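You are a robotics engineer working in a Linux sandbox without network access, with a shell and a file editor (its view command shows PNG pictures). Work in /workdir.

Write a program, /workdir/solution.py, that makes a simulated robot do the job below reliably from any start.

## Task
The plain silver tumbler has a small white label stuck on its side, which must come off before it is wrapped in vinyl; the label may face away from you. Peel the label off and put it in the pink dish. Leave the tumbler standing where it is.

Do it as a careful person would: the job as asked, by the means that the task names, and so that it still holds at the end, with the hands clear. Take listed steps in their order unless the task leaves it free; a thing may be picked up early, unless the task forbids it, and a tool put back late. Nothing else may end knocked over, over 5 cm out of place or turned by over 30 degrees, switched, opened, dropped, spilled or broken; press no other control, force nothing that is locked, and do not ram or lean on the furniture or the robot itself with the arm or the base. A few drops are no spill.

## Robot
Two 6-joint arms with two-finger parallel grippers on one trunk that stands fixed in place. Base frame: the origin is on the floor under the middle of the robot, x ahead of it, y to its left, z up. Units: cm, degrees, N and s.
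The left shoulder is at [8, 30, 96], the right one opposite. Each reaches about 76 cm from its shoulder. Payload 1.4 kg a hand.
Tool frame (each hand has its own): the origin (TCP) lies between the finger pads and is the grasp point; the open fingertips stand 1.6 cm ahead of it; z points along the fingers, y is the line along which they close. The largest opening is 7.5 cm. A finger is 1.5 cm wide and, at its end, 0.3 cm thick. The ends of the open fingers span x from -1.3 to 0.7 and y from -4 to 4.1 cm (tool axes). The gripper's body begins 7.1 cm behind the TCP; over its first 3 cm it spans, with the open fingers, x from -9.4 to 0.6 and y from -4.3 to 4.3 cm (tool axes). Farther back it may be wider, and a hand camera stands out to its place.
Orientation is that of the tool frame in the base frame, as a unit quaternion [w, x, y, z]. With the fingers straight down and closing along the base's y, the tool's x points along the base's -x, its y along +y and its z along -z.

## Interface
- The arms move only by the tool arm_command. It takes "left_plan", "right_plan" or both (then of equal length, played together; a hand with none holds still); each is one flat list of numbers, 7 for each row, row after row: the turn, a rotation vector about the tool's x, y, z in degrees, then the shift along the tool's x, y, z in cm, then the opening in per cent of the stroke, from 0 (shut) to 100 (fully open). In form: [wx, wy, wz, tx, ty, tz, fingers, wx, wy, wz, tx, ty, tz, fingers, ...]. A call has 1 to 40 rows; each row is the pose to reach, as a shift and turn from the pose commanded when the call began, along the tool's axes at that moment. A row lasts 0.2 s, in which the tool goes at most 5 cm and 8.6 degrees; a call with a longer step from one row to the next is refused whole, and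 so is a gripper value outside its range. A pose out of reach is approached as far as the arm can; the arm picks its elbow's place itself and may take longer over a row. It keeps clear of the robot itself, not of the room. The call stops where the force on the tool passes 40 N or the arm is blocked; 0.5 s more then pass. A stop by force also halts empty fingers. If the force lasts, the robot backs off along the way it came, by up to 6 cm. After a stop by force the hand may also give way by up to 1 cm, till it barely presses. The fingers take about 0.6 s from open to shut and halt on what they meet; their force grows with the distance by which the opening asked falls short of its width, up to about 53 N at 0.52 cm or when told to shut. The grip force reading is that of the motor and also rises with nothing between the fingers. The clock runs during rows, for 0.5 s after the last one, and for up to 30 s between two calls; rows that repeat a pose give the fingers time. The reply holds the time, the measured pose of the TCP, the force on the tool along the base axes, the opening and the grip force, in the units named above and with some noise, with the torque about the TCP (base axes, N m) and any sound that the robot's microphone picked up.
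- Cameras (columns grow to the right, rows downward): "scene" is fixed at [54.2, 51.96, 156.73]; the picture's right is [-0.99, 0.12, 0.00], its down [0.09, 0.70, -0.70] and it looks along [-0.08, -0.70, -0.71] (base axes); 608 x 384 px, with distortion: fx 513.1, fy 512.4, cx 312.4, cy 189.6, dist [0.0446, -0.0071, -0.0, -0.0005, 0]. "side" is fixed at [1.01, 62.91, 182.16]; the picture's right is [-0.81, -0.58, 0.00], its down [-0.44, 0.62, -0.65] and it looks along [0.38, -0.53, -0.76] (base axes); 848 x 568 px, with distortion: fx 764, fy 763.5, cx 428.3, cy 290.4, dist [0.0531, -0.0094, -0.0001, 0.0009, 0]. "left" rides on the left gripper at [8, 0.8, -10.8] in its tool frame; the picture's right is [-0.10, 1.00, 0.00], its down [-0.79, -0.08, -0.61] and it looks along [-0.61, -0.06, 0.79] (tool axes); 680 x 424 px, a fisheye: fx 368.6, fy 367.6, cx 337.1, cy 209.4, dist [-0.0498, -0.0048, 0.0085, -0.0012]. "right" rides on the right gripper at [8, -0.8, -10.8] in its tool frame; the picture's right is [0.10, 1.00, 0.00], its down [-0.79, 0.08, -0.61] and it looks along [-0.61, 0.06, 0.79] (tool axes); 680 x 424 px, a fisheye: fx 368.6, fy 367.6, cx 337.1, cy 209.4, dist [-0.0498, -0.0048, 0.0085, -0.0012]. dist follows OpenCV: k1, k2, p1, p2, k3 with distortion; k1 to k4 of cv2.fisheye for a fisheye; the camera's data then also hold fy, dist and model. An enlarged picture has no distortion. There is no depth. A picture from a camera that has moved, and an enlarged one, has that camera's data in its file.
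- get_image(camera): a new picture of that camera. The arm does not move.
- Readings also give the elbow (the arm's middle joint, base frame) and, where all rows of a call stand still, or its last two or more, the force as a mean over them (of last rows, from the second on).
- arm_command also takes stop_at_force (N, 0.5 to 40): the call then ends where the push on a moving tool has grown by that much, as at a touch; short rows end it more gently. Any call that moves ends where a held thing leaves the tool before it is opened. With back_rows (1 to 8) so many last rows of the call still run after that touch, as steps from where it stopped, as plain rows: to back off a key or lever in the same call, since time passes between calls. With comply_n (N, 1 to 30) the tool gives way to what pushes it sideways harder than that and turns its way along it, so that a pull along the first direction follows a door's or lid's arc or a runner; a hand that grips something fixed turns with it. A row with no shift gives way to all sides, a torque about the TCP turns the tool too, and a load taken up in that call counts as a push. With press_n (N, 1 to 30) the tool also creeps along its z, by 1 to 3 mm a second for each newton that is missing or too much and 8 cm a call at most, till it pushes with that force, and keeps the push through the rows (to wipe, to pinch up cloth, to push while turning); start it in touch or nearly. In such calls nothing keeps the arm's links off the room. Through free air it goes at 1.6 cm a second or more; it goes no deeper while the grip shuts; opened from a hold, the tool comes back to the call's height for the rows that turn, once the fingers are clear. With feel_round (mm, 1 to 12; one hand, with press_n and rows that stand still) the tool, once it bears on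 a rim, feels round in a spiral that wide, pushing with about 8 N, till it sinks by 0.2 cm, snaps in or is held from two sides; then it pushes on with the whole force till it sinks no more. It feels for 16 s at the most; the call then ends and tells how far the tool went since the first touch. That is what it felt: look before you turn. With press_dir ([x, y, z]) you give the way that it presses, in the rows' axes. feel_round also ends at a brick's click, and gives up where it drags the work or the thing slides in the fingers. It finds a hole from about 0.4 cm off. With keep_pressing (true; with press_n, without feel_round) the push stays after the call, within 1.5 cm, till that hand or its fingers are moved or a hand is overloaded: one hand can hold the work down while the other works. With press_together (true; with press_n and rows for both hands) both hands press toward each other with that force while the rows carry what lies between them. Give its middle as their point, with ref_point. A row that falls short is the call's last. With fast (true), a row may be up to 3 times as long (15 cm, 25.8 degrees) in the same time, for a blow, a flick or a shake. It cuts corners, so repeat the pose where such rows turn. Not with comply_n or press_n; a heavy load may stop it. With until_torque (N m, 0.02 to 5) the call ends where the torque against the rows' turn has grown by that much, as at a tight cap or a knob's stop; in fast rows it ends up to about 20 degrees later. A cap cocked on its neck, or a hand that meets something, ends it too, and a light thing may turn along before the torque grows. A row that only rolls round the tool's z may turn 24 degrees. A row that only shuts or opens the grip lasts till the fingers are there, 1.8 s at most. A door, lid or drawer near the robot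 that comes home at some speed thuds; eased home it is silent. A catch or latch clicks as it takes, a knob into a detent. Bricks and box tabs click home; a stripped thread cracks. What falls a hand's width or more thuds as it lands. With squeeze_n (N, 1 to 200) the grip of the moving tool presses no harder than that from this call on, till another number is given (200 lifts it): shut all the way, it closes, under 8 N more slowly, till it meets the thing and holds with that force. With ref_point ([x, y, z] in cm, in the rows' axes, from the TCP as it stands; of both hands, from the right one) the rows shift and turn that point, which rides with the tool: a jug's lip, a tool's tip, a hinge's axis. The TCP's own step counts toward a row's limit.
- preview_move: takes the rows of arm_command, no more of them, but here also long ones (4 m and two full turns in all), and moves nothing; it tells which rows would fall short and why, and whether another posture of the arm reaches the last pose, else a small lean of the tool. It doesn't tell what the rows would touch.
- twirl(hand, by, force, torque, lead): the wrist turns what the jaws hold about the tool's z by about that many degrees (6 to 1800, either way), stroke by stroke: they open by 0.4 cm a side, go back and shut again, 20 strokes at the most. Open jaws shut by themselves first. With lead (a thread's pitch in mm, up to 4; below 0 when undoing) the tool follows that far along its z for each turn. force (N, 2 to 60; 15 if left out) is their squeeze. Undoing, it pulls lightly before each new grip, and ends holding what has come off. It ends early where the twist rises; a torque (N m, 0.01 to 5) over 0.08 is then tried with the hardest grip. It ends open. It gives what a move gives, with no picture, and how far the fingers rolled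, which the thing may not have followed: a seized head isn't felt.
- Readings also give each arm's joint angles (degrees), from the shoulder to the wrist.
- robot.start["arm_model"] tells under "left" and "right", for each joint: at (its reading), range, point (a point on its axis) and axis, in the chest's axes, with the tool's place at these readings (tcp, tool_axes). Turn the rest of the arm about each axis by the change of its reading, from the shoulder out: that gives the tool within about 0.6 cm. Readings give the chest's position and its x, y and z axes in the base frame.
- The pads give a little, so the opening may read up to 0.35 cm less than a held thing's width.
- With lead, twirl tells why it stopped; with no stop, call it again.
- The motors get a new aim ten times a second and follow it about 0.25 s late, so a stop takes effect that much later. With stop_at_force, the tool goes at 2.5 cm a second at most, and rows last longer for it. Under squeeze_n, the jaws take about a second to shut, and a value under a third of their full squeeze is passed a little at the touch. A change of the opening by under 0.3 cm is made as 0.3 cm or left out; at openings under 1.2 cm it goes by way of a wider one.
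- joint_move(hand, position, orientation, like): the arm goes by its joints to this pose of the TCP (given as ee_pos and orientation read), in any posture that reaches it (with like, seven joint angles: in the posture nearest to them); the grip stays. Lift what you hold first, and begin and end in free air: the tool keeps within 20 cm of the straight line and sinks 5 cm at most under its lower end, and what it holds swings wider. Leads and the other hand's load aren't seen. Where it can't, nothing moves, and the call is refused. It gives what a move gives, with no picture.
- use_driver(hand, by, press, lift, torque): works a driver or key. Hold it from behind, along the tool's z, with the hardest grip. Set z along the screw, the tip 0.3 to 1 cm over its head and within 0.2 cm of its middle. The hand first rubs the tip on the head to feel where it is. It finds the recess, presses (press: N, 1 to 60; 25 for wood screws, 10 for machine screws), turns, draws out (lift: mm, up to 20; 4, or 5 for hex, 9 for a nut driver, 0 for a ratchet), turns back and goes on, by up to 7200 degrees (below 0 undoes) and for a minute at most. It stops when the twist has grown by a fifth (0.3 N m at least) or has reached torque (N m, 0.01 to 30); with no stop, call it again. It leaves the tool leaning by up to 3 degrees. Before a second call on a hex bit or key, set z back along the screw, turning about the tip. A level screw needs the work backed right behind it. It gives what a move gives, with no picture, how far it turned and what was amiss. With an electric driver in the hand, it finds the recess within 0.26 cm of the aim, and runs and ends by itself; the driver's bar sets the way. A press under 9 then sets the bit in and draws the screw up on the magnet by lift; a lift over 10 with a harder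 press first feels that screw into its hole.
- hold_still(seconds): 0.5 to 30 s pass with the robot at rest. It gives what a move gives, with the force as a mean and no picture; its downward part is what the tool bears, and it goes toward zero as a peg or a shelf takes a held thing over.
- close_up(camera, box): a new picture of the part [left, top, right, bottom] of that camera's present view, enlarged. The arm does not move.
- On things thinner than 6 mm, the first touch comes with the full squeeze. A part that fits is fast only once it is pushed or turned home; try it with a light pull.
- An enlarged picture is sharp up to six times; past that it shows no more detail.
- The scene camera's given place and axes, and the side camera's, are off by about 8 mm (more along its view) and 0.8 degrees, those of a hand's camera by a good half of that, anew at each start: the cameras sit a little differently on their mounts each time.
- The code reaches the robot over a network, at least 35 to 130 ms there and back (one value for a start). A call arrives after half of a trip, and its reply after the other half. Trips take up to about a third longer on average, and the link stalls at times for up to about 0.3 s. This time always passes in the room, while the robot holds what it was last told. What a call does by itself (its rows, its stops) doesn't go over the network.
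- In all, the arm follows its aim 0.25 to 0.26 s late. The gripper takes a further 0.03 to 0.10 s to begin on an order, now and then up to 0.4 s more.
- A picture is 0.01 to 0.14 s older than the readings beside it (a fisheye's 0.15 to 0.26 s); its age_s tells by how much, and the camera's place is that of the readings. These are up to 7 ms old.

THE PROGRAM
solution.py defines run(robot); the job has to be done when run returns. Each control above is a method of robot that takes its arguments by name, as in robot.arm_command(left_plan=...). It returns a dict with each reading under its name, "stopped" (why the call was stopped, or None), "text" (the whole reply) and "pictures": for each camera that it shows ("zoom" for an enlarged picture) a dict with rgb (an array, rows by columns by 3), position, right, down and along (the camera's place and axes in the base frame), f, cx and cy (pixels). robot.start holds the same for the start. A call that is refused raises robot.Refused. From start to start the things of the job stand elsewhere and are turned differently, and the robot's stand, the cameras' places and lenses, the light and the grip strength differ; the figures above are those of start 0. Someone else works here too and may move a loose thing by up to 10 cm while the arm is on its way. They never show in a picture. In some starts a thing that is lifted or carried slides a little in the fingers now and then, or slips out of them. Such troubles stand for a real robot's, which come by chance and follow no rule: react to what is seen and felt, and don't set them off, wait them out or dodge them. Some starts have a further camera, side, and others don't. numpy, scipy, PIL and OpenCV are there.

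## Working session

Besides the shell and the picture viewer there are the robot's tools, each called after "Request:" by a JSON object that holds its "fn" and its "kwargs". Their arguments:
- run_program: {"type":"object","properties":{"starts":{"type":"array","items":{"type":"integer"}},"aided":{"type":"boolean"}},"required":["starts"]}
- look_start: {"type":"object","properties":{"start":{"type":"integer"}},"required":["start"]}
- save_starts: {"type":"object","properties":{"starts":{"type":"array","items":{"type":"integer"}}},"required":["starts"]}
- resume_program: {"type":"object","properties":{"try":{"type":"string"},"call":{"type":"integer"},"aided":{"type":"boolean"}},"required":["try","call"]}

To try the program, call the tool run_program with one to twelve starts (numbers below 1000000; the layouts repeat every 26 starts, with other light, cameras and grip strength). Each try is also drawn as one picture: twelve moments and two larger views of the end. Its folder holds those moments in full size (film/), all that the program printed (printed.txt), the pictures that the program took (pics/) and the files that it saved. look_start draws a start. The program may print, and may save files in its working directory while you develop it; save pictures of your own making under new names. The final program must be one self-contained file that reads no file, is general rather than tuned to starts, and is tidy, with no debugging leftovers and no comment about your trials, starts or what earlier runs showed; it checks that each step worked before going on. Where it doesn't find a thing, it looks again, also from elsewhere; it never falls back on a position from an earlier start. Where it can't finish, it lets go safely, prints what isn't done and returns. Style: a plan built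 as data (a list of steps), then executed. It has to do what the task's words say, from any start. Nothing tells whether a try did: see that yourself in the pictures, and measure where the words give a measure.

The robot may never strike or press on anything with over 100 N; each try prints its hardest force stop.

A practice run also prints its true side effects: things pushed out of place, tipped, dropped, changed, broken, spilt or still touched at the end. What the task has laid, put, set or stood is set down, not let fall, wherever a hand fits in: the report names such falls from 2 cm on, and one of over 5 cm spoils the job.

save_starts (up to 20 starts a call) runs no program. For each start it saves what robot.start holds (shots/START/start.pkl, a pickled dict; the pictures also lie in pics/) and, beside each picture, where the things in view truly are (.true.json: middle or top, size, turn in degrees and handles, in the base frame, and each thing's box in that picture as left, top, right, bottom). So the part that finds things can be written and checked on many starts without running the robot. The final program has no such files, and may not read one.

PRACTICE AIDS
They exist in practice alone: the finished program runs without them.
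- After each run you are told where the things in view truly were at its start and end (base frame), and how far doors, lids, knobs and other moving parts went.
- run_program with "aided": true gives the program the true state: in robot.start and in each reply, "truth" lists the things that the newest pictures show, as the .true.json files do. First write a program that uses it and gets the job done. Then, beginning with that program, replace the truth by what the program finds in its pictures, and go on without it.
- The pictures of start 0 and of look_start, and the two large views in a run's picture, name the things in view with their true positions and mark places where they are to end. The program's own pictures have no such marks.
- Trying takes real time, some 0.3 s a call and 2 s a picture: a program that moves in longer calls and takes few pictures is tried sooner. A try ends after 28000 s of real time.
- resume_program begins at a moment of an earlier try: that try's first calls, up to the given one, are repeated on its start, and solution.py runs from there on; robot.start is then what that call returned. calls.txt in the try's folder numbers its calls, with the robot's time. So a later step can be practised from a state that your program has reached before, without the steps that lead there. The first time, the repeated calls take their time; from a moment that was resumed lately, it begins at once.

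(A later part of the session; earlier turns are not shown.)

Request:
{"fn": "run_program", "kwargs": {"starts": [1063,1064,1065,1066,1067,1068,1069,1070,1071,1072,1073,1074]}}

```text
start 1063: the program ran to its end; ended at 82 s after 47 calls; force stops 0; side effects: none; picture: runs/051_start1063/film.png
truly, at the start (base frame, cm): size label middle [73.3, 5.0, 95.0], turned -90.0 degrees; scrap dish middle [71.3, -24.0, 81.5], turned 16.0 degrees; vinyl wad middle [70.2, -24.2, 81.0], turned 16.0 degrees; vinyl wad middle [72.7, -23.6, 81.1], turned 16.0 degrees; blank tumbler middle [77.0, 5.0, 90.2], turned -180.0 degrees
truly, at the end (base frame, cm): size label middle [71.9, -22.0, 81.0], turned -178.0 degrees; scrap dish middle [71.3, -24.0, 81.5], turned 16.0 degrees; vinyl wad middle [70.3, -24.2, 81.0], turned 15.0 degrees; vinyl wad middle [72.8, -23.5, 81.1], turned 16.0 degrees; blank tumbler middle [77.1, 5.0, 90.2], turned -178.0 degrees
truly, parts that move: weeding pen button slides from 0 (shut) to 5 (open) mm: -0 at the start, -0 to -0 on the way, -0 at the end
find the tumbler and the dish
look into the dish
find the label, turning the tumbler if it faces away
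choose the hand and its way into the dish
set the fingertips beside the label
pinch the label
peel it off
carry it to the dish
set it down in the dish
see that it lies in the dish
take the hand away
see that the tumbler stands
Done: the label lies in the pink dish and the tumbler stands where it was.

start 1064: the program ran to its end; ended at 84 s after 47 calls; force stops 0; side effects: none; picture: runs/051_start1064/film.png
truly, at the start (base frame, cm): size label middle [63.3, 10.0, 95.0], turned -90.0 degrees; scrap dish middle [63.0, -2.2, 81.5], turned -20.0 degrees; blank tumbler middle [67.0, 10.0, 90.2], turned -180.0 degrees; vinyl squeegee middle [74.0, -40.1, 80.5], turned -82.0 degrees; vinyl wad middle [62.0, -1.8, 81.0], turned -20.0 degrees; vinyl wad middle [64.4, -2.7, 81.1], turned -20.0 degrees; resin ball middle [75.2, 47.9, 82.3], turned -90.0 degrees; tumbler cradle middle [79.5, -27.0, 82.1], turned -90.0 degrees; vinyl overhang middle [79.2, 20.1, 83.6], its own corners [[78.7, 20.2, 80.0], [78.7, 20.2, 80.0], [79.6, 19.9, 80.0], [79.6, 19.9, 80.0]], 39% lying open; paint brush middle [79.5, -48.0, 80.4], turned -2.0 degrees
truly, at the end (base frame, cm): size label middle [63.2, -1.9, 80.8], turned -21.0 degrees; scrap dish middle [63.0, -2.2, 81.5], turned -20.0 degrees; blank tumbler middle [67.0, 10.0, 90.2], turned 180.0 degrees; vinyl squeegee middle [74.0, -40.1, 80.5], turned -82.0 degrees; vinyl wad middle [62.0, -1.8, 81.0], turned -20.0 degrees; vinyl wad middle [64.4, -2.7, 81.1], turned -20.0 degrees; tumbler cradle middle [79.5, -27.0, 82.1], turned -90.0 degrees; resin ball middle [75.2, 47.9, 82.3], turned -90.0 degrees; vinyl overhang middle [79.2, 20.1, 83.6], its own corners [[78.7, 20.2, 80.0], [78.7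, 20.2, 80.0], [79.6, 19.9, 80.0], [79.6, 19.9, 80.0]], 39% lying open; paint brush middle [79.5, -48.0, 80.4], turned -2.0 degrees
truly, parts that move: weeding pen button slides from 0 (shut) to 5 (open) mm: -0 at the start, -0 to -0 on the way, -0 at the end
find the tumbler and the dish
look into the dish
find the label, turning the tumbler if it faces away
choose the hand and its way into the dish
set the fingertips beside the label
pinch the label
peel it off
carry it to the dish
set it down in the dish
see that it lies in the dish
take the hand away
see that the tumbler stands
Done: the label lies in the pink dish and the tumbler stands where it was.

start 1065: the program ran to its end; ended at 88 s after 47 calls; force stops 0; side effects: none; picture: runs/051_start1065/film.png
truly, at the start (base frame, cm): size label middle [63.3, 5.0, 95.0], turned -90.0 degrees; scrap dish middle [50.4, -13.0, 81.5], turned 156.0 degrees; vinyl wad middle [49.0, -12.4, 81.1], turned 156.0 degrees; vinyl wad middle [51.4, -13.5, 81.0], turned 156.0 degrees; blank tumbler middle [67.0, 5.0, 90.2], turned -180.0 degrees; resin ball middle [75.2, 42.9, 82.3], turned -90.0 degrees; vinyl squeegee middle [74.0, -45.1, 80.5], turned -82.0 degrees; tumbler cradle middle [79.5, -32.0, 82.1], turned -90.0 degrees; vinyl overhang middle [79.2, 15.1, 83.6], its own corners [[78.7, 15.2, 80.0], [78.7, 15.2, 80.0], [79.6, 14.9, 80.0], [79.6, 14.9, 80.0]], 39% lying open; eye bolt middle [80.0, 43.4, 80.8], turned 100.0 degrees
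truly, at the end (base frame, cm): size label middle [51.2, -11.1, 80.6], turned 148.0 degrees; scrap dish middle [50.4, -13.0, 81.5], turned 156.0 degrees; vinyl wad middle [49.0, -12.4, 81.1], turned 155.0 degrees; vinyl wad middle [51.4, -13.5, 81.0], turned 156.0 degrees; vinyl squeegee middle [74.0, -45.1, 80.5], turned -82.0 degrees; blank tumbler middle [67.0, 5.0, 90.2], turned 180.0 degrees; tumbler cradle middle [79.5, -32.0, 82.1], turned -90.0 degrees; resin ball middle [75.2, 42.9, 82.3], turned -90.0 degrees
truly, parts that move: weeding pen button slides from 0 (shut) to 5 (open) mm: -0 at the start, -0 to -0 on the way, -0 at the end
find the tumbler and the dish
look into the dish
find the label, turning the tumbler if it faces away
choose the hand and its way into the dish
set the fingertips beside the label
pinch the label
peel it off
carry it to the dish
set it down in the dish
see that it lies in the dish
take the hand away
see that the tumbler stands
Done: the label lies in the pink dish and the tumbler stands where it was.

start 1066: the program ran to its end; ended at 82 s after 47 calls; force stops 0; side effects: none; picture: runs/051_start1066/film.png
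truly, at the start (base frame, cm): size label middle [63.3, 10.0, 95.0], turned -90.0 degrees; scrap dish middle [51.8, -9.0, 81.5], turned -112.0 degrees; vinyl wad middle [51.3, -10.4, 81.1], turned -112.0 degrees; vinyl wad middle [52.3, -8.0, 81.0], turned -112.0 degrees; blank tumbler middle [67.0, 10.0, 90.2], turned -180.0 degrees; vinyl squeegee middle [74.0, -40.1, 80.5], turned -82.0 degrees; resin ball middle [75.2, 47.9, 82.3], turned -90.0 degrees; tumbler cradle middle [79.5, -27.0, 82.1], turned -90.0 degrees; vinyl overhang middle [79.2, 20.1, 83.6], its own corners [[78.7, 20.2, 80.0], [78.7, 20.2, 80.0], [79.6, 19.9, 80.0], [79.6, 19.9, 80.0]], 39% lying open; paint brush middle [79.5, -48.0, 80.4], turned -2.0 degrees
truly, at the end (base frame, cm): size label middle [50.6, -7.6, 80.4], turned 171.0 degrees; scrap dish middle [51.8, -9.0, 81.5], turned -112.0 degrees; vinyl wad middle [51.3, -10.4, 81.1], turned -112.0 degrees; vinyl wad middle [52.3, -8.0, 81.0], turned -112.0 degrees; blank tumbler middle [67.0, 10.0, 90.2], turned -180.0 degrees; vinyl squeegee middle [74.0, -40.1, 80.5], turned -82.0 degrees; tumbler cradle middle [79.5, -27.0, 82.1], turned -90.0 degrees; resin ball middle [75.2, 47.9, 82.3], turned -90.0 degrees; paint brush middle [79.5, -48.0, 80.4], turned -2.0 degrees; vinyl overhang middle [79.2, 20.1, 83.6], its own corners [[78.7, 20.2, 80.0], [78.7, 20.2, 80.0], [79.6, 19.9, 80.0], [79.6, 19.9, 80.0]], 39% lying open
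truly, parts that move: weeding pen button slides from 0 (shut) to 5 (open) mm: -0 at the start, -0 to -0 on the way, -0 at the end
find the tumbler and the dish
look into the dish
find the label, turning the tumbler if it faces away
choose the hand and its way into the dish
set the fingertips beside the label
pinch the label
peel it off
carry it to the dish
set it down in the dish
see that it lies in the dish
take the hand away
see that the tumbler stands
Done: the label lies in the pink dish and the tumbler stands where it was.

start 1067: the program ran to its end; ended at 81 s after 47 calls; force stops 0; side effects: none; picture: runs/051_start1067/film.png
truly, at the start (base frame, cm): size label middle [68.3, 5.0, 95.0], turned -90.0 degrees; scrap dish middle [66.6, -22.8, 81.5], turned -40.0 degrees; vinyl wad middle [65.8, -22.0, 81.0], turned -40.0 degrees; vinyl wad middle [67.8, -23.7, 81.1], turned -40.0 degrees; blank tumbler middle [72.0, 5.0, 90.2], turned -180.0 degrees; resin ball middle [80.2, 42.9, 82.3], turned -90.0 degrees; vinyl squeegee middle [79.0, -45.1, 80.5], turned -82.0 degrees
truly, at the end (base frame, cm): size label middle [66.6, -23.0, 80.9], turned 157.0 degrees; scrap dish middle [66.6, -22.8, 81.5], turned -40.0 degrees; vinyl wad middle [66.0, -22.0, 81.0], turned -39.0 degrees; vinyl wad middle [67.8, -23.7, 81.1], turned -40.0 degrees; blank tumbler middle [72.0, 5.0, 90.2], turned -179.0 degrees; resin ball middle [80.2, 42.9, 82.3], turned -90.0 degrees
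truly, parts that move: weeding pen button slides from 0 (shut) to 5 (open) mm: -0 at the start, -0 to -0 on the way, -0 at the end
find the tumbler and the dish
look into the dish
find the label, turning the tumbler if it faces away
choose the hand and its way into the dish
set the fingertips beside the label
pinch the label
peel it off
carry it to the dish
set it down in the dish
see that it lies in the dish
take the hand away
see that the tumbler stands
Done: the label lies in the pink dish and the tumbler stands where it was.

start 1068: the program ran to its end; ended at 84 s after 48 calls; force stops 0; side effects: none; picture: runs/051_start1068/film.png
truly, at the start (base frame, cm): size label middle [68.3, 5.0, 95.0], turned -90.0 degrees; scrap dish middle [77.4, -12.9, 81.5], turned 147.0 degrees; blank tumbler middle [72.0, 5.0, 90.2], turned -180.0 degrees; vinyl wad middle [76.1, -12.1, 81.1], turned 147.0 degrees; vinyl wad middle [78.3, -13.6, 81.0], turned 147.0 degrees; resin ball middle [80.2, 42.9, 82.3], turned -90.0 degrees; vinyl squeegee middle [79.0, -45.1, 80.5], turned -82.0 degrees
truly, at the end (base frame, cm): size label middle [76.8, -14.4, 80.4], turned -170.0 degrees; scrap dish middle [77.6, -12.8, 81.5], turned 147.0 degrees; blank tumbler middle [72.0, 5.0, 90.2], turned -180.0 degrees; resin ball middle [80.2, 42.9, 82.3], turned -90.0 degrees; vinyl wad middle [76.3, -12.1, 81.1], turned 147.0 degrees
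truly, parts that move: weeding pen button slides from 0 (shut) to 5 (open) mm: -0 at the start, -0 to -0 on the way, -0 at the end
find the tumbler and the dish
look into the dish
find the label, turning the tumbler if it faces away
choose the hand and its way into the dish
set the fingertips beside the label
pinch the label
peel it off
carry it to the dish
set it down in the dish
see that it lies in the dish
take the hand away
see that the tumbler stands
Done: the label lies in the pink dish and the tumbler stands where it was.

start 1069: the program ran to its end; ended at 84 s after 49 calls; force stops 0; side effects: none; picture: runs/051_start1069/film.png
truly, at the start (base frame, cm): size label middle [68.3, 0.0, 95.0], turned -90.0 degrees; scrap dish middle [60.1, -23.7, 81.5], turned -160.0 degrees; vinyl wad middle [58.7, -24.2, 81.1], turned -160.0 degrees; vinyl wad middle [61.2, -23.4, 81.0], turned -160.0 degrees; resin ball middle [80.2, 37.9, 82.3], turned -90.0 degrees; blank tumbler middle [72.0, 0.0, 90.2], turned -180.0 degrees
truly, at the end (base frame, cm): size label middle [58.9, -22.2, 80.4], turned -59.0 degrees; scrap dish middle [60.1, -23.7, 81.5], turned -160.0 degrees; vinyl wad middle [58.7, -24.2, 81.1], turned -160.0 degrees; vinyl wad middle [61.1, -23.4, 81.0], turned -160.0 degrees; resin ball middle [80.2, 37.9, 82.3], turned -90.0 degrees; blank tumbler middle [72.0, 0.0, 90.2], turned 180.0 degrees
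truly, parts that move: weeding pen button slides from 0 (shut) to 5 (open) mm: -0 at the start, -0 to -0 on the way, -0 at the end
find the tumbler and the dish
look into the dish
find the label, turning the tumbler if it faces away
choose the hand and its way into the dish
set the fingertips beside the label
pinch the label
peel it off
carry it to the dish
set it down in the dish
  trouble: stopped in row 6 (right hand): the held thing left the tool; the commanded pose is now the measured one
see that it lies in the dish
take the hand away
see that the tumbler stands
Done: the label lies in the pink dish and the tumbler stands where it was.

start 1070: the program ran to its end; ended at 82 s after 47 calls; force stops 0; side effects: none; picture: runs/051_start1070/film.png
truly, at the start (base frame, cm): size label middle [68.3, 10.0, 95.0], turned -90.0 degrees; scrap dish middle [77.2, -10.0, 81.5], turned -131.0 degrees; blank tumbler middle [72.0, 10.0, 90.2], turned -180.0 degrees; vinyl squeegee middle [79.0, -40.1, 80.5], turned -82.0 degrees; vinyl wad middle [76.3, -11.1, 81.1], turned -131.0 degrees; vinyl wad middle [78.0, -9.2, 81.0], turned -131.0 degrees; resin ball middle [80.2, 47.9, 82.3], turned -90.0 degrees
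truly, at the end (base frame, cm): size label middle [78.4, -10.7, 80.9], turned -126.0 degrees; scrap dish middle [77.2, -10.0, 81.5], turned -130.0 degrees; blank tumbler middle [72.4, 10.1, 90.2], turned -180.0 degrees; resin ball middle [80.2, 47.9, 82.3], turned -90.0 degrees
truly, parts that move: weeding pen button slides from 0 (shut) to 5 (open) mm: -0 at the start, -0 to -0 on the way, -0 at the end
find the tumbler and the dish
look into the dish
find the label, turning the tumbler if it faces away
choose the hand and its way into the dish
set the fingertips beside the label
pinch the label
peel it off
carry it to the dish
set it down in the dish
see that it lies in the dish
take the hand away
see that the tumbler stands
Done: the label lies in the pink dish and the tumbler stands where it was.

start 1071: the program ran to its end; ended at 76 s after 47 calls; force stops 0; side effects: none; picture: runs/051_start1071/film.png
truly, at the start (base frame, cm): size label middle [68.3, 0.0, 95.0], turned -90.0 degrees; scrap dish middle [60.4, -5.5, 81.5], turned -87.0 degrees; vinyl wad middle [60.5, -7.0, 81.1], turned -87.0 degrees; vinyl wad middle [60.4, -4.4, 81.0], turned -87.0 degrees; resin ball middle [80.2, 37.9, 82.3], turned -90.0 degrees; blank tumbler middle [72.0, 0.0, 90.2], turned -180.0 degrees
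truly, at the end (base frame, cm): size label middle [58.8, -6.5, 80.4], turned -24.0 degrees; scrap dish middle [60.4, -5.5, 81.5], turned -87.0 degrees; vinyl wad middle [60.5, -7.0, 81.1], turned -87.0 degrees; vinyl wad middle [60.4, -4.4, 81.0], turned -87.0 degrees; blank tumbler middle [72.0, 0.0, 90.2], turned 179.0 degrees; resin ball middle [80.2, 37.9, 82.3], turned -90.0 degrees
truly, parts that move: weeding pen button slides from 0 (shut) to 5 (open) mm: -0 at the start, -0 to -0 on the way, -0 at the end
find the tumbler and the dish
look into the dish
find the label, turning the tumbler if it faces away
choose the hand and its way into the dish
set the fingertips beside the label
pinch the label
peel it off
carry it to the dish
set it down in the dish
see that it lies in the dish
take the hand away
see that the tumbler stands
Done: the label lies in the pink dish and the tumbler stands where it was.

start 1072: the program ran to its end; ended at 78 s after 47 calls; force stops 0; side effects: none; picture: runs/051_start1072/film.png
truly, at the start (base frame, cm): size label middle [73.3, 10.0, 95.0], turned -90.0 degrees; scrap dish middle [64.3, 2.1, 81.5], turned -26.0 degrees; vinyl wad middle [63.3, 2.6, 81.0], turned -26.0 degrees; vinyl wad middle [65.6, 1.5, 81.1], turned -26.0 degrees; blank tumbler middle [77.0, 10.0, 90.2], turned -180.0 degrees
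truly, at the end (base frame, cm): size label middle [63.1, 1.3, 81.1], turned -18.0 degrees; scrap dish middle [64.4, 2.1, 81.5], turned -25.0 degrees; vinyl wad middle [63.7, 2.5, 81.0], turned -25.0 degrees; vinyl wad middle [65.7, 1.5, 81.1], turned -25.0 degrees; blank tumbler middle [77.0, 10.0, 90.2], turned -180.0 degrees
truly, parts that move: weeding pen button slides from 0 (shut) to 5 (open) mm: -0 at the start, -0 to -0 on the way, -0 at the end
find the tumbler and the dish
look into the dish
find the label, turning the tumbler if it faces away
choose the hand and its way into the dish
set the fingertips beside the label
pinch the label
peel it off
carry it to the dish
set it down in the dish
see that it lies in the dish
take the hand away
see that the tumbler stands
Done: the label lies in the pink dish and the tumbler stands where it was.

start 1073: the program ran to its end; ended at 83 s after 47 calls; force stops 0; side effects: none; picture: runs/051_start1073/film.png
truly, at the start (base frame, cm): size label middle [68.3, 10.0, 95.0], turned -90.0 degrees; scrap dish middle [59.9, -6.2, 81.5], turned 14.0 degrees; vinyl wad middle [58.8, -6.4, 81.0], turned 14.0 degrees; vinyl wad middle [61.3, -5.8, 81.1], turned 14.0 degrees; blank tumbler middle [72.0, 10.0, 90.2], turned -180.0 degrees; vinyl squeegee middle [79.0, -40.1, 80.5], turned -82.0 degrees; resin ball middle [80.2, 47.9, 82.3], turned -90.0 degrees
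truly, at the end (base frame, cm): size label middle [60.0, -4.8, 80.8], turned 140.0 degrees; scrap dish middle [59.9, -6.2, 81.5], turned 14.0 degrees; vinyl wad middle [58.8, -6.4, 81.0], turned 14.0 degrees; vinyl wad middle [61.3, -5.8, 81.1], turned 14.0 degrees; blank tumbler middle [72.0, 10.0, 90.2], turned 180.0 degrees; vinyl squeegee middle [79.0, -40.1, 80.5], turned -82.0 degrees
truly, parts that move: weeding pen button slides from 0 (shut) to 5 (open) mm: -0 at the start, -0 to -0 on the way, -0 at the end
find the tumbler and the dish
look into the dish
find the label, turning the tumbler if it faces away
choose the hand and its way into the dish
set the fingertips beside the label
pinch the label
peel it off
carry it to the dish
set it down in the dish
see that it lies in the dish
take the hand away
see that the tumbler stands
Done: the label lies in the pink dish and the tumbler stands where it was.

start 1074: the program ran to its end; ended at 75 s after 47 calls; force stops 0; side effects: none; picture: runs/051_start1074/film.png
truly, at the start (base frame, cm): size label middle [68.3, 5.0, 95.0], turned -90.0 degrees; scrap dish middle [76.2, -17.0, 81.5], turned -119.0 degrees; vinyl wad middle [75.5, -18.3, 81.1], turned -119.0 degrees; vinyl wad middle [76.8, -16.1, 81.0], turned -119.0 degrees; blank tumbler middle [72.0, 5.0, 90.2], turned -180.0 degrees; resin ball middle [80.2, 42.9, 82.3], turned -90.0 degrees; vinyl squeegee middle [79.0, -45.1, 80.5], turned -82.0 degrees
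truly, at the end (base frame, cm): size label middle [76.9, -16.9, 81.0], turned 19.0 degrees; scrap dish middle [76.2, -17.0, 81.5], turned -119.0 degrees; blank tumbler middle [72.1, 5.0, 90.2], turned -180.0 degrees; vinyl wad middle [75.6, -18.3, 81.1], turned -119.0 degrees; resin ball middle [80.2, 42.9, 82.3], turned -90.0 degrees; vinyl wad middle [76.8, -16.1, 81.0], turned -119.0 degrees
truly, parts that move: weeding pen button slides from 0 (shut) to 5 (open) mm: -0 at the start, -0 to -0 on the way, -0 at the end
find the tumbler and the dish
look into the dish
find the label, turning the tumbler if it faces away
choose the hand and its way into the dish
set the fingertips beside the label
pinch the label
peel it off
carry it to the dish
set it down in the dish
see that it lies in the dish
take the hand away
see that the tumbler stands
Done: the label lies in the pink dish and the tumbler stands where it was.
```

View /workdir/runs/051_start1069/film.png

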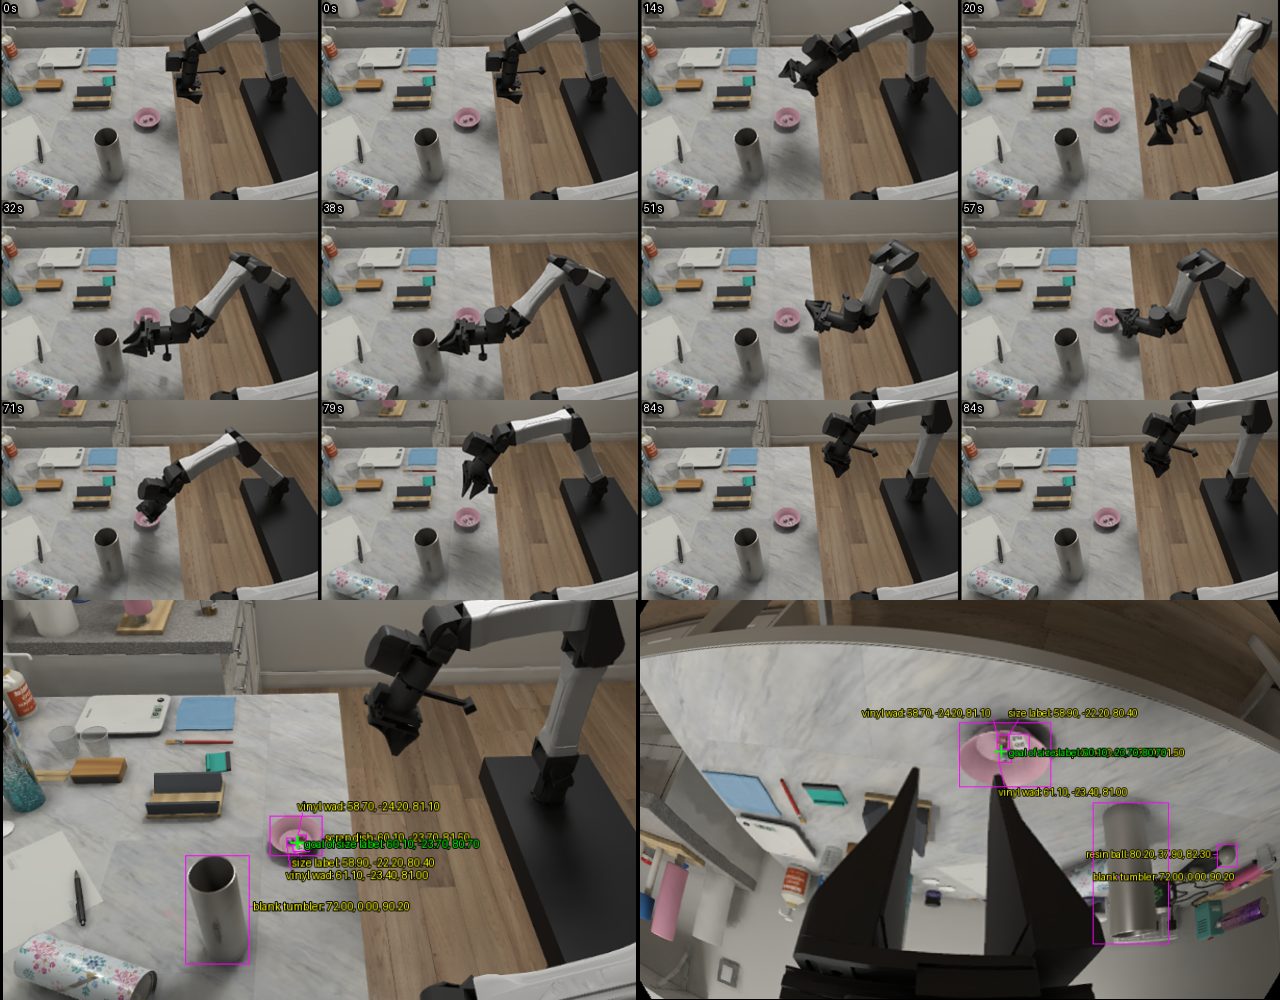

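Request:
{"fn": "run_program", "kwargs": {"starts": [1075,1076,1077,1078,1079,1080,1081,1082,1083,1084,1085,1086]}}

```text
start 1075: the program ran to its end; ended at 80 s after 51 calls; force stops 0; side effects: none; picture: runs/052_start1075/film.png
truly, at the start (base frame, cm): size label middle [68.3, 5.0, 95.0], turned -90.0 degrees; scrap dish middle [73.5, -15.3, 81.5], turned 21.0 degrees; vinyl wad middle [72.5, -15.6, 81.0], turned 21.0 degrees; vinyl wad middle [74.9, -14.7, 81.1], turned 21.0 degrees; blank tumbler middle [72.0, 5.0, 90.2], turned -180.0 degrees; vinyl squeegee middle [79.0, -45.1, 80.5], turned -82.0 degrees; resin ball middle [80.2, 42.9, 82.3], turned -90.0 degrees
truly, at the end (base frame, cm): size label middle [74.0, -15.8, 80.8], turned 36.0 degrees; scrap dish middle [73.6, -15.3, 81.5], turned 21.0 degrees; vinyl wad middle [72.5, -15.6, 81.0], turned 21.0 degrees; blank tumbler middle [72.1, 5.0, 90.2], turned -180.0 degrees; vinyl wad middle [74.9, -14.7, 81.1], turned 21.0 degrees; resin ball middle [80.2, 42.9, 82.3], turned -90.0 degrees
truly, parts that move: weeding pen button slides from 0 (shut) to 5 (open) mm: -0 at the start, -0 to -0 on the way, -0 at the end
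find the tumbler and the dish
look into the dish
find the label, turning the tumbler if it faces away
choose the hand and its way into the dish
set the fingertips beside the label
pinch the label
peel it off
carry it to the dish
set it down in the dish
see that it lies in the dish
take the hand away
see that the tumbler stands
Done: the label lies in the pink dish and the tumbler stands where it was.

start 1076: the program ran to its end; ended at 76 s after 45 calls; force stops 0; side effects: none; picture: runs/052_start1076/film.png
truly, at the start (base frame, cm): size label middle [68.3, 5.0, 95.0], turned -90.0 degrees; scrap dish middle [57.7, -5.9, 81.5], turned -112.0 degrees; vinyl wad middle [57.2, -7.3, 81.1], turned -112.0 degrees; vinyl wad middle [58.2, -4.9, 81.0], turned -112.0 degrees; blank tumbler middle [72.0, 5.0, 90.2], turned -180.0 degrees; resin ball middle [80.2, 42.9, 82.3], turned -90.0 degrees; vinyl squeegee middle [79.0, -45.1, 80.5], turned -82.0 degrees
truly, at the end (base frame, cm): size label middle [56.8, -5.4, 81.0], turned -39.0 degrees; scrap dish middle [57.7, -5.9, 81.5], turned -112.0 degrees; vinyl wad middle [57.2, -7.3, 81.1], turned -112.0 degrees; vinyl wad middle [58.2, -4.9, 81.0], turned -112.0 degrees; blank tumbler middle [72.0, 5.0, 90.2], turned 180.0 degrees; vinyl squeegee middle [79.0, -45.1, 80.5], turned -82.0 degrees
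truly, parts that move: weeding pen button slides from 0 (shut) to 5 (open) mm: -0 at the start, -0 to -0 on the way, -0 at the end
find the tumbler and the dish
look into the dish
find the label, turning the tumbler if it faces away
choose the hand and its way into the dish
set the fingertips beside the label
pinch the label
peel it off
carry it to the dish
set it down in the dish
  trouble: stopped in row 4 (left hand): the held thing left the tool; the commanded pose is now the measured one
see that it lies in the dish
take the hand away
see that the tumbler stands
Done: the label lies in the pink dish and the tumbler stands where it was.

start 1077: the program ran to its end; ended at 75 s after 47 calls; force stops 0; side effects: none; picture: runs/052_start1077/film.png
truly, at the start (base frame, cm): size label middle [73.3, 0.0, 95.0], turned -90.0 degrees; scrap dish middle [58.7, -8.5, 81.5], turned -152.0 degrees; vinyl wad middle [57.4, -9.2, 81.1], turned -152.0 degrees; vinyl wad middle [59.7, -8.0, 81.0], turned -152.0 degrees
truly, at the end (base frame, cm): size label middle [58.3, -7.1, 80.4], turned 151.0 degrees; scrap dish middle [58.7, -8.5, 81.5], turned -152.0 degrees; vinyl wad middle [57.4, -9.2, 81.1], turned -152.0 degrees; vinyl wad middle [59.7, -8.0, 81.0], turned -152.0 degrees
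truly, parts that move: weeding pen button slides from 0 (shut) to 5 (open) mm: -0 at the start, -0 to -0 on the way, -0 at the end
find the tumbler and the dish
look into the dish
find the label, turning the tumbler if it faces away
choose the hand and its way into the dish
set the fingertips beside the label
pinch the label
peel it off
carry it to the dish
set it down in the dish
see that it lies in the dish
take the hand away
see that the tumbler stands
Done: the label lies in the pink dish and the tumbler stands where it was.

start 1078: the program ran to its end; ended at 77 s after 47 calls; force stops 0; side effects: none; picture: runs/052_start1078/film.png
truly, at the start (base frame, cm): size label middle [73.3, 5.0, 95.0], turned -90.0 degrees; scrap dish middle [60.6, -19.1, 81.5], turned -44.0 degrees; vinyl wad middle [59.9, -18.3, 81.0], turned -44.0 degrees; vinyl wad middle [61.7, -20.1, 81.1], turned -44.0 degrees
truly, at the end (base frame, cm): size label middle [58.8, -19.4, 80.4], turned -121.0 degrees; scrap dish middle [60.6, -19.1, 81.5], turned -44.0 degrees; vinyl wad middle [59.9, -18.2, 81.0], turned -45.0 degrees; vinyl wad middle [61.7, -20.1, 81.1], turned -44.0 degrees
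truly, parts that move: weeding pen button slides from 0 (shut) to 5 (open) mm: -0 at the start, -0 to -0 on the way, -0 at the end
find the tumbler and the dish
look into the dish
find the label, turning the tumbler if it faces away
choose the hand and its way into the dish
set the fingertips beside the label
pinch the label
peel it off
carry it to the dish
set it down in the dish
see that it lies in the dish
take the hand away
see that the tumbler stands
Done: the label lies in the pink dish and the tumbler stands where it was.

start 1079: the program ran to its end; ended at 78 s after 47 calls; force stops 0; side effects: none; picture: runs/052_start1079/film.png
truly, at the start (base frame, cm): size label middle [73.3, 5.0, 95.0], turned -90.0 degrees; scrap dish middle [69.3, -18.9, 81.5], turned -75.0 degrees; vinyl wad middle [69.7, -20.3, 81.1], turned -75.0 degrees; vinyl wad middle [69.1, -17.8, 81.0], turned -75.0 degrees
truly, at the end (base frame, cm): size label middle [67.9, -20.2, 80.4], turned -5.0 degrees; scrap dish middle [69.3, -18.9, 81.5], turned -75.0 degrees; vinyl wad middle [69.7, -20.3, 81.1], turned -75.0 degrees; vinyl wad middle [69.1, -17.8, 81.0], turned -75.0 degrees; blank tumbler middle [77.0, 5.0, 90.2], turned 180.0 degrees
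truly, parts that move: weeding pen button slides from 0 (shut) to 5 (open) mm: -0 at the start, -0 to -0 on the way, -0 at the end
find the tumbler and the dish
look into the dish
find the label, turning the tumbler if it faces away
choose the hand and its way into the dish
set the fingertips beside the label
pinch the label
peel it off
carry it to the dish
set it down in the dish
see that it lies in the dish
take the hand away
see that the tumbler stands
Done: the label lies in the pink dish and the tumbler stands where it was.

start 1080: the program ran to its end; ended at 83 s after 48 calls; force stops 0; side effects: none; picture: runs/052_start1080/film.png
truly, at the start (base frame, cm): size label middle [73.3, 5.0, 95.0], turned -90.0 degrees; scrap dish middle [79.7, -12.1, 81.5], turned 161.0 degrees; vinyl wad middle [78.3, -11.6, 81.1], turned 161.0 degrees; blank tumbler middle [77.0, 5.0, 90.2], turned -180.0 degrees
truly, at the end (base frame, cm): size label middle [79.3, -13.0, 80.9], turned 157.0 degrees; scrap dish middle [79.7, -12.1, 81.5], turned 161.0 degrees; blank tumbler middle [77.1, 5.1, 90.2], turned -180.0 degrees
truly, parts that move: weeding pen button slides from 0 (shut) to 5 (open) mm: -0 at the start, -0 to -0 on the way, -0 at the end
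find the tumbler and the dish
look into the dish
find the label, turning the tumbler if it faces away
choose the hand and its way into the dish
set the fingertips beside the label
pinch the label
peel it off
carry it to the dish
set it down in the dish
see that it lies in the dish
take the hand away
see that the tumbler stands
Done: the label lies in the pink dish and the tumbler stands where it was.

start 1081: the program ran to its end; ended at 84 s after 49 calls; force stops 0; side effects: none; picture: runs/052_start1081/film.png
truly, at the start (base frame, cm): size label middle [68.3, 10.0, 95.0], turned -90.0 degrees; scrap dish middle [65.1, -7.5, 81.5], turned -147.0 degrees; vinyl wad middle [63.9, -8.3, 81.1], turned -147.0 degrees; vinyl wad middle [66.1, -7.0, 81.0], turned -147.0 degrees; blank tumbler middle [72.0, 10.0, 90.2], turned -180.0 degrees; vinyl squeegee middle [79.0, -40.1, 80.5], turned -82.0 degrees
truly, at the end (base frame, cm): size label middle [64.5, -6.4, 80.8], turned -152.0 degrees; scrap dish middle [65.1, -7.5, 81.5], turned -147.0 degrees; vinyl wad middle [63.9, -8.3, 81.1], turned -148.0 degrees; blank tumbler middle [72.1, 10.0, 90.2], turned -180.0 degrees; vinyl wad middle [66.1, -7.0, 81.0], turned -147.0 degrees
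truly, parts that move: weeding pen button slides from 0 (shut) to 5 (open) mm: -0 at the start, -0 to -0 on the way, -0 at the end
find the tumbler and the dish
look into the dish
find the label, turning the tumbler if it faces away
choose the hand and its way into the dish
set the fingertips beside the label
pinch the label
peel it off
carry it to the dish
set it down in the dish
see that it lies in the dish
take the hand away
see that the tumbler stands
Done: the label lies in the pink dish and the tumbler stands where it was.

start 1082: the program ran to its end; ended at 84 s after 49 calls; force stops 0; side effects: none; picture: runs/052_start1082/film.png
truly, at the start (base frame, cm): size label middle [68.3, 5.0, 95.0], turned -90.0 degrees; scrap dish middle [64.9, -8.4, 81.5], turned -70.0 degrees; vinyl wad middle [65.4, -9.8, 81.1], turned -70.0 degrees; vinyl wad middle [64.6, -7.3, 81.0], turned -70.0 degrees; blank tumbler middle [72.0, 5.0, 90.2], turned -180.0 degrees; resin ball middle [80.2, 42.9, 82.3], turned -90.0 degrees; vinyl squeegee middle [79.0, -45.1, 80.5], turned -82.0 degrees
truly, at the end (base frame, cm): size label middle [63.0, -8.1, 80.4], turned -150.0 degrees; scrap dish middle [64.9, -8.4, 81.5], turned -70.0 degrees; vinyl wad middle [65.5, -9.8, 81.1], turned -70.0 degrees; vinyl wad middle [64.6, -7.3, 81.0], turned -70.0 degrees; blank tumbler middle [72.0, 5.0, 90.2], turned -180.0 degrees; resin ball middle [80.2, 42.9, 82.3], turned -90.0 degrees
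truly, parts that move: weeding pen button slides from 0 (shut) to 5 (open) mm: -0 at the start, -0 to -0 on the way, -0 at the end
find the tumbler and the dish
look into the dish
find the label, turning the tumbler if it faces away
choose the hand and its way into the dish
set the fingertips beside the label
pinch the label
peel it off
carry it to the dish
set it down in the dish
see that it lies in the dish
take the hand away
see that the tumbler stands
Done: the label lies in the pink dish and the tumbler stands where it was.

start 1083: the program ran to its end; ended at 78 s after 47 calls; force stops 0; side effects: none; picture: runs/052_start1083/film.png
truly, at the start (base frame, cm): size label middle [63.3, 5.0, 95.0], turned -90.0 degrees; scrap dish middle [56.1, -10.8, 81.5], turned -122.0 degrees; vinyl wad middle [55.3, -12.1, 81.1], turned -122.0 degrees; vinyl wad middle [56.7, -9.9, 81.0], turned -122.0 degrees; blank tumbler middle [67.0, 5.0, 90.2], turned -180.0 degrees; resin ball middle [75.2, 42.9, 82.3], turned -90.0 degrees; vinyl squeegee middle [74.0, -45.1, 80.5], turned -82.0 degrees; tumbler cradle middle [79.5, -32.0, 82.1], turned -90.0 degrees; vinyl overhang middle [79.2, 15.1, 83.6], its own corners [[78.7, 15.2, 80.0], [78.7, 15.2, 80.0], [79.6, 14.9, 80.0], [79.6, 14.9, 80.0]], 39% lying open; eye bolt middle [80.0, 43.4, 80.8], turned 100.0 degrees
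truly, at the end (base frame, cm): size label middle [55.4, -9.9, 81.0], turned -44.0 degrees; scrap dish middle [56.1, -10.8, 81.5], turned -122.0 degrees; vinyl wad middle [55.4, -12.1, 81.1], turned -122.0 degrees; vinyl wad middle [56.7, -9.9, 81.0], turned -122.0 degrees; vinyl squeegee middle [74.0, -45.1, 80.5], turned -82.0 degrees; blank tumbler middle [67.0, 5.0, 90.2], turned 180.0 degrees; tumbler cradle middle [79.5, -32.0, 82.1], turned -90.0 degrees; resin ball middle [75.2, 42.9, 82.3], turned -90.0 degrees
truly, parts that move: weeding pen button slides from 0 (shut) to 5 (open) mm: -0 at the start, -0 to -0 on the way, -0 at the end
find the tumbler and the dish
look into the dish
find the label, turning the tumbler if it faces away
choose the hand and its way into the dish
set the fingertips beside the label
pinch the label
peel it off
carry it to the dish
set it down in the dish
see that it lies in the dish
take the hand away
see that the tumbler stands
Done: the label lies in the pink dish and the tumbler stands where it was.

start 1084: the program ran to its end; ended at 77 s after 47 calls; force stops 0; side effects: none; picture: runs/052_start1084/film.png
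truly, at the start (base frame, cm): size label middle [68.3, 5.0, 95.0], turned -90.0 degrees; scrap dish middle [71.8, -10.5, 81.5], turned -165.0 degrees; vinyl wad middle [70.4, -10.9, 81.1], turned -165.0 degrees; vinyl wad middle [72.9, -10.3, 81.0], turned -165.0 degrees; blank tumbler middle [72.0, 5.0, 90.2], turned -180.0 degrees; resin ball middle [80.2, 42.9, 82.3], turned -90.0 degrees; vinyl squeegee middle [79.0, -45.1, 80.5], turned -82.0 degrees
truly, at the end (base frame, cm): size label middle [71.7, -11.5, 80.4], turned 38.0 degrees; scrap dish middle [71.8, -10.5, 81.5], turned -165.0 degrees; vinyl wad middle [69.3, -11.4, 81.1], turned -140.0 degrees; blank tumbler middle [72.0, 5.1, 90.2], turned 179.0 degrees; resin ball middle [80.2, 42.9, 82.3], turned -90.0 degrees; vinyl wad middle [72.9, -10.3, 81.0], turned -165.0 degrees
truly, parts that move: weeding pen button slides from 0 (shut) to 5 (open) mm: -0 at the start, -0 to -0 on the way, -0 at the end
find the tumbler and the dish
look into the dish
find the label, turning the tumbler if it faces away
choose the hand and its way into the dish
set the fingertips beside the label
pinch the label
peel it off
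carry it to the dish
set it down in the dish
see that it lies in the dish
take the hand away
see that the tumbler stands
Done: the label lies in the pink dish and the tumbler stands where it was.

start 1085: the program ran to its end; ended at 79 s after 47 calls; force stops 0; side effects: none; picture: runs/052_start1085/film.png
truly, at the start (base frame, cm): size label middle [68.3, 10.0, 95.0], turned -90.0 degrees; scrap dish middle [54.2, 0.8, 81.5], turned 86.0 degrees; vinyl wad middle [54.3, 2.3, 81.1], turned 86.0 degrees; vinyl wad middle [54.1, -0.3, 81.0], turned 86.0 degrees; blank tumbler middle [72.0, 10.0, 90.2], turned -180.0 degrees; vinyl squeegee middle [79.0, -40.1, 80.5], turned -82.0 degrees; resin ball middle [80.2, 47.9, 82.3], turned -90.0 degrees
truly, at the end (base frame, cm): size label middle [52.4, -0.3, 80.4], turned -4.0 degrees; scrap dish middle [54.2, 0.8, 81.5], turned 86.0 degrees; vinyl wad middle [54.3, 2.3, 81.1], turned 86.0 degrees; vinyl wad middle [54.1, -0.3, 81.0], turned 86.0 degrees; blank tumbler middle [72.0, 10.1, 90.2], turned 179.0 degrees; resin ball middle [80.2, 47.9, 82.3], turned -90.0 degrees
truly, parts that move: weeding pen button slides from 0 (shut) to 5 (open) mm: -0 at the start, -0 to -0 on the way, -0 at the end
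find the tumbler and the dish
look into the dish
find the label, turning the tumbler if it faces away
choose the hand and its way into the dish
set the fingertips beside the label
pinch the label
peel it off
carry it to the dish
set it down in the dish
see that it lies in the dish
take the hand away
see that the tumbler stands
Done: the label lies in the pink dish and the tumbler stands where it was.

start 1086: the program ran to its end; ended at 84 s after 49 calls; force stops 0; side effects: none; picture: runs/052_start1086/film.png
truly, at the start (base frame, cm): size label middle [63.3, 5.0, 95.0], turned -90.0 degrees; scrap dish middle [69.2, -12.1, 81.5], turned 58.0 degrees; vinyl wad middle [68.6, -13.0, 81.0], turned 58.0 degrees; vinyl wad middle [70.0, -10.8, 81.1], turned 58.0 degrees; blank tumbler middle [67.0, 5.0, 90.2], turned -180.0 degrees; resin ball middle [75.2, 42.9, 82.3], turned -90.0 degrees; vinyl squeegee middle [74.0, -45.1, 80.5], turned -82.0 degrees; tumbler cradle middle [79.5, -32.0, 82.1], turned -90.0 degrees; vinyl overhang middle [79.2, 15.1, 83.6], its own corners [[78.7, 15.2, 80.0], [78.7, 15.2, 80.0], [79.6, 14.9, 80.0], [79.6, 14.9, 80.0]], 39% lying open; eye bolt middle [80.0, 43.4, 80.8], turned 100.0 degrees
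truly, at the end (base frame, cm): size label middle [68.5, -11.6, 80.9], turned -153.0 degrees; scrap dish middle [69.2, -12.1, 81.5], turned 58.0 degrees; blank tumbler middle [67.0, 5.0, 90.2], turned 180.0 degrees; vinyl wad middle [68.3, -13.3, 81.0], turned 58.0 degrees; resin ball middle [75.2, 42.9, 82.3], turned -90.0 degrees; vinyl wad middle [70.0, -10.8, 81.1], turned 58.0 degrees; vinyl squeegee middle [74.0, -45.1, 80.5], turned -82.0 degrees; vinyl overhang middle [79.2, 15.1, 83.6], its own corners [[78.7, 15.2, 80.0], [78.7, 15.2, 80.0], [79.6, 14.9, 80.0], [79.6, 14.9, 80.0]], 39% lying open; eye bolt middle [80.0, 43.4, 80.8], turned 100.0 degrees; tumbler cradle middle [79.5, -32.0, 82.1], turned -90.0 degrees
truly, parts that move: weeding pen button slides from 0 (shut) to 5 (open) mm: -0 at the start, -0 to -0 on the way, -0 at the end
find the tumbler and the dish
look into the dish
find the label, turning the tumbler if it faces away
choose the hand and its way into the dish
set the fingertips beside the label
pinch the label
peel it off
carry it to the dish
set it down in the dish
see that it lies in the dish
take the hand away
see that the tumbler stands
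Done: the label lies in the pink dish and the tumbler stands where it was.
```

```bash
cd /workdir && md5sum solution.py && wc -l solution.py && python3 -m py_compile solution.py && grep -nE "open\(|np\.load|pickle|truth|imwrite|imread|\.save\(" solution.py; echo "checked"; ls | head -50
```

```text
d48c6e14c48e316ad906848027036bc3  solution.py
1235 solution.py
checked
__pycache__
dev
pics
runs
shots
solution.py
start0
survey.py
```

Request:
{"fn": "run_program", "kwargs": {"starts": [1087,1088]}}

```text
start 1087: the program ran to its end; ended at 82 s after 47 calls; force stops 0; side effects: none; picture: runs/053_start1087/film.png
truly, at the start (base frame, cm): size label middle [68.3, 5.0, 95.0], turned -90.0 degrees; scrap dish middle [64.6, -19.3, 81.5], turned -37.0 degrees; vinyl wad middle [63.8, -18.6, 81.0], turned -37.0 degrees; vinyl wad middle [65.8, -20.2, 81.1], turned -37.0 degrees; blank tumbler middle [72.0, 5.0, 90.2], turned -180.0 degrees; resin ball middle [80.2, 42.9, 82.3], turned -90.0 degrees; vinyl squeegee middle [79.0, -45.1, 80.5], turned -82.0 degrees
truly, at the end (base frame, cm): size label middle [64.0, -20.9, 80.4], turned -125.0 degrees; scrap dish middle [64.6, -19.3, 81.5], turned -37.0 degrees; vinyl wad middle [63.7, -18.6, 81.0], turned -37.0 degrees; vinyl wad middle [65.8, -20.2, 81.1], turned -37.0 degrees; blank tumbler middle [72.0, 5.0, 90.2], turned -180.0 degrees; resin ball middle [80.2, 42.9, 82.3], turned -90.0 degrees
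truly, parts that move: weeding pen button slides from 0 (shut) to 5 (open) mm: -0 at the start, -0 to -0 on the way, -0 at the end
find the tumbler and the dish
look into the dish
find the label, turning the tumbler if it faces away
choose the hand and its way into the dish
set the fingertips beside the label
pinch the label
peel it off
carry it to the dish
set it down in the dish
see that it lies in the dish
take the hand away
see that the tumbler stands
Done: the label lies in the pink dish and the tumbler stands where it was.

start 1088: the program ran to its end; ended at 81 s after 49 calls; force stops 0; side effects: none; picture: runs/053_start1088/film.png
truly, at the start (base frame, cm): size label middle [68.3, 0.0, 95.0], turned -90.0 degrees; scrap dish middle [62.8, -14.0, 81.5], turned 29.0 degrees; vinyl wad middle [61.8, -14.5, 81.0], turned 29.0 degrees; vinyl wad middle [64.1, -13.2, 81.1], turned 29.0 degrees; resin ball middle [80.2, 37.9, 82.3], turned -90.0 degrees; blank tumbler middle [72.0, 0.0, 90.2], turned -180.0 degrees
truly, at the end (base frame, cm): size label middle [61.1, -13.1, 81.0], turned -20.0 degrees; scrap dish middle [62.7, -13.9, 81.5], turned 30.0 degrees; vinyl wad middle [61.7, -14.4, 81.0], turned 30.0 degrees; vinyl wad middle [64.0, -13.2, 81.1], turned 30.0 degrees; resin ball middle [80.2, 37.9, 82.3], turned -90.0 degrees; blank tumbler middle [72.0, 0.0, 90.2], turned 180.0 degrees
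truly, parts that move: weeding pen button slides from 0 (shut) to 5 (open) mm: -0 at the start, -0 to -0 on the way, -0 at the end
find the tumbler and the dish
look into the dish
find the label, turning the tumbler if it faces away
choose the hand and its way into the dish
set the fingertips beside the label
pinch the label
peel it off
carry it to the dish
set it down in the dish
see that it lies in the dish
take the hand away
see that the tumbler stands
Done: the label lies in the pink dish and the tumbler stands where it was.
```

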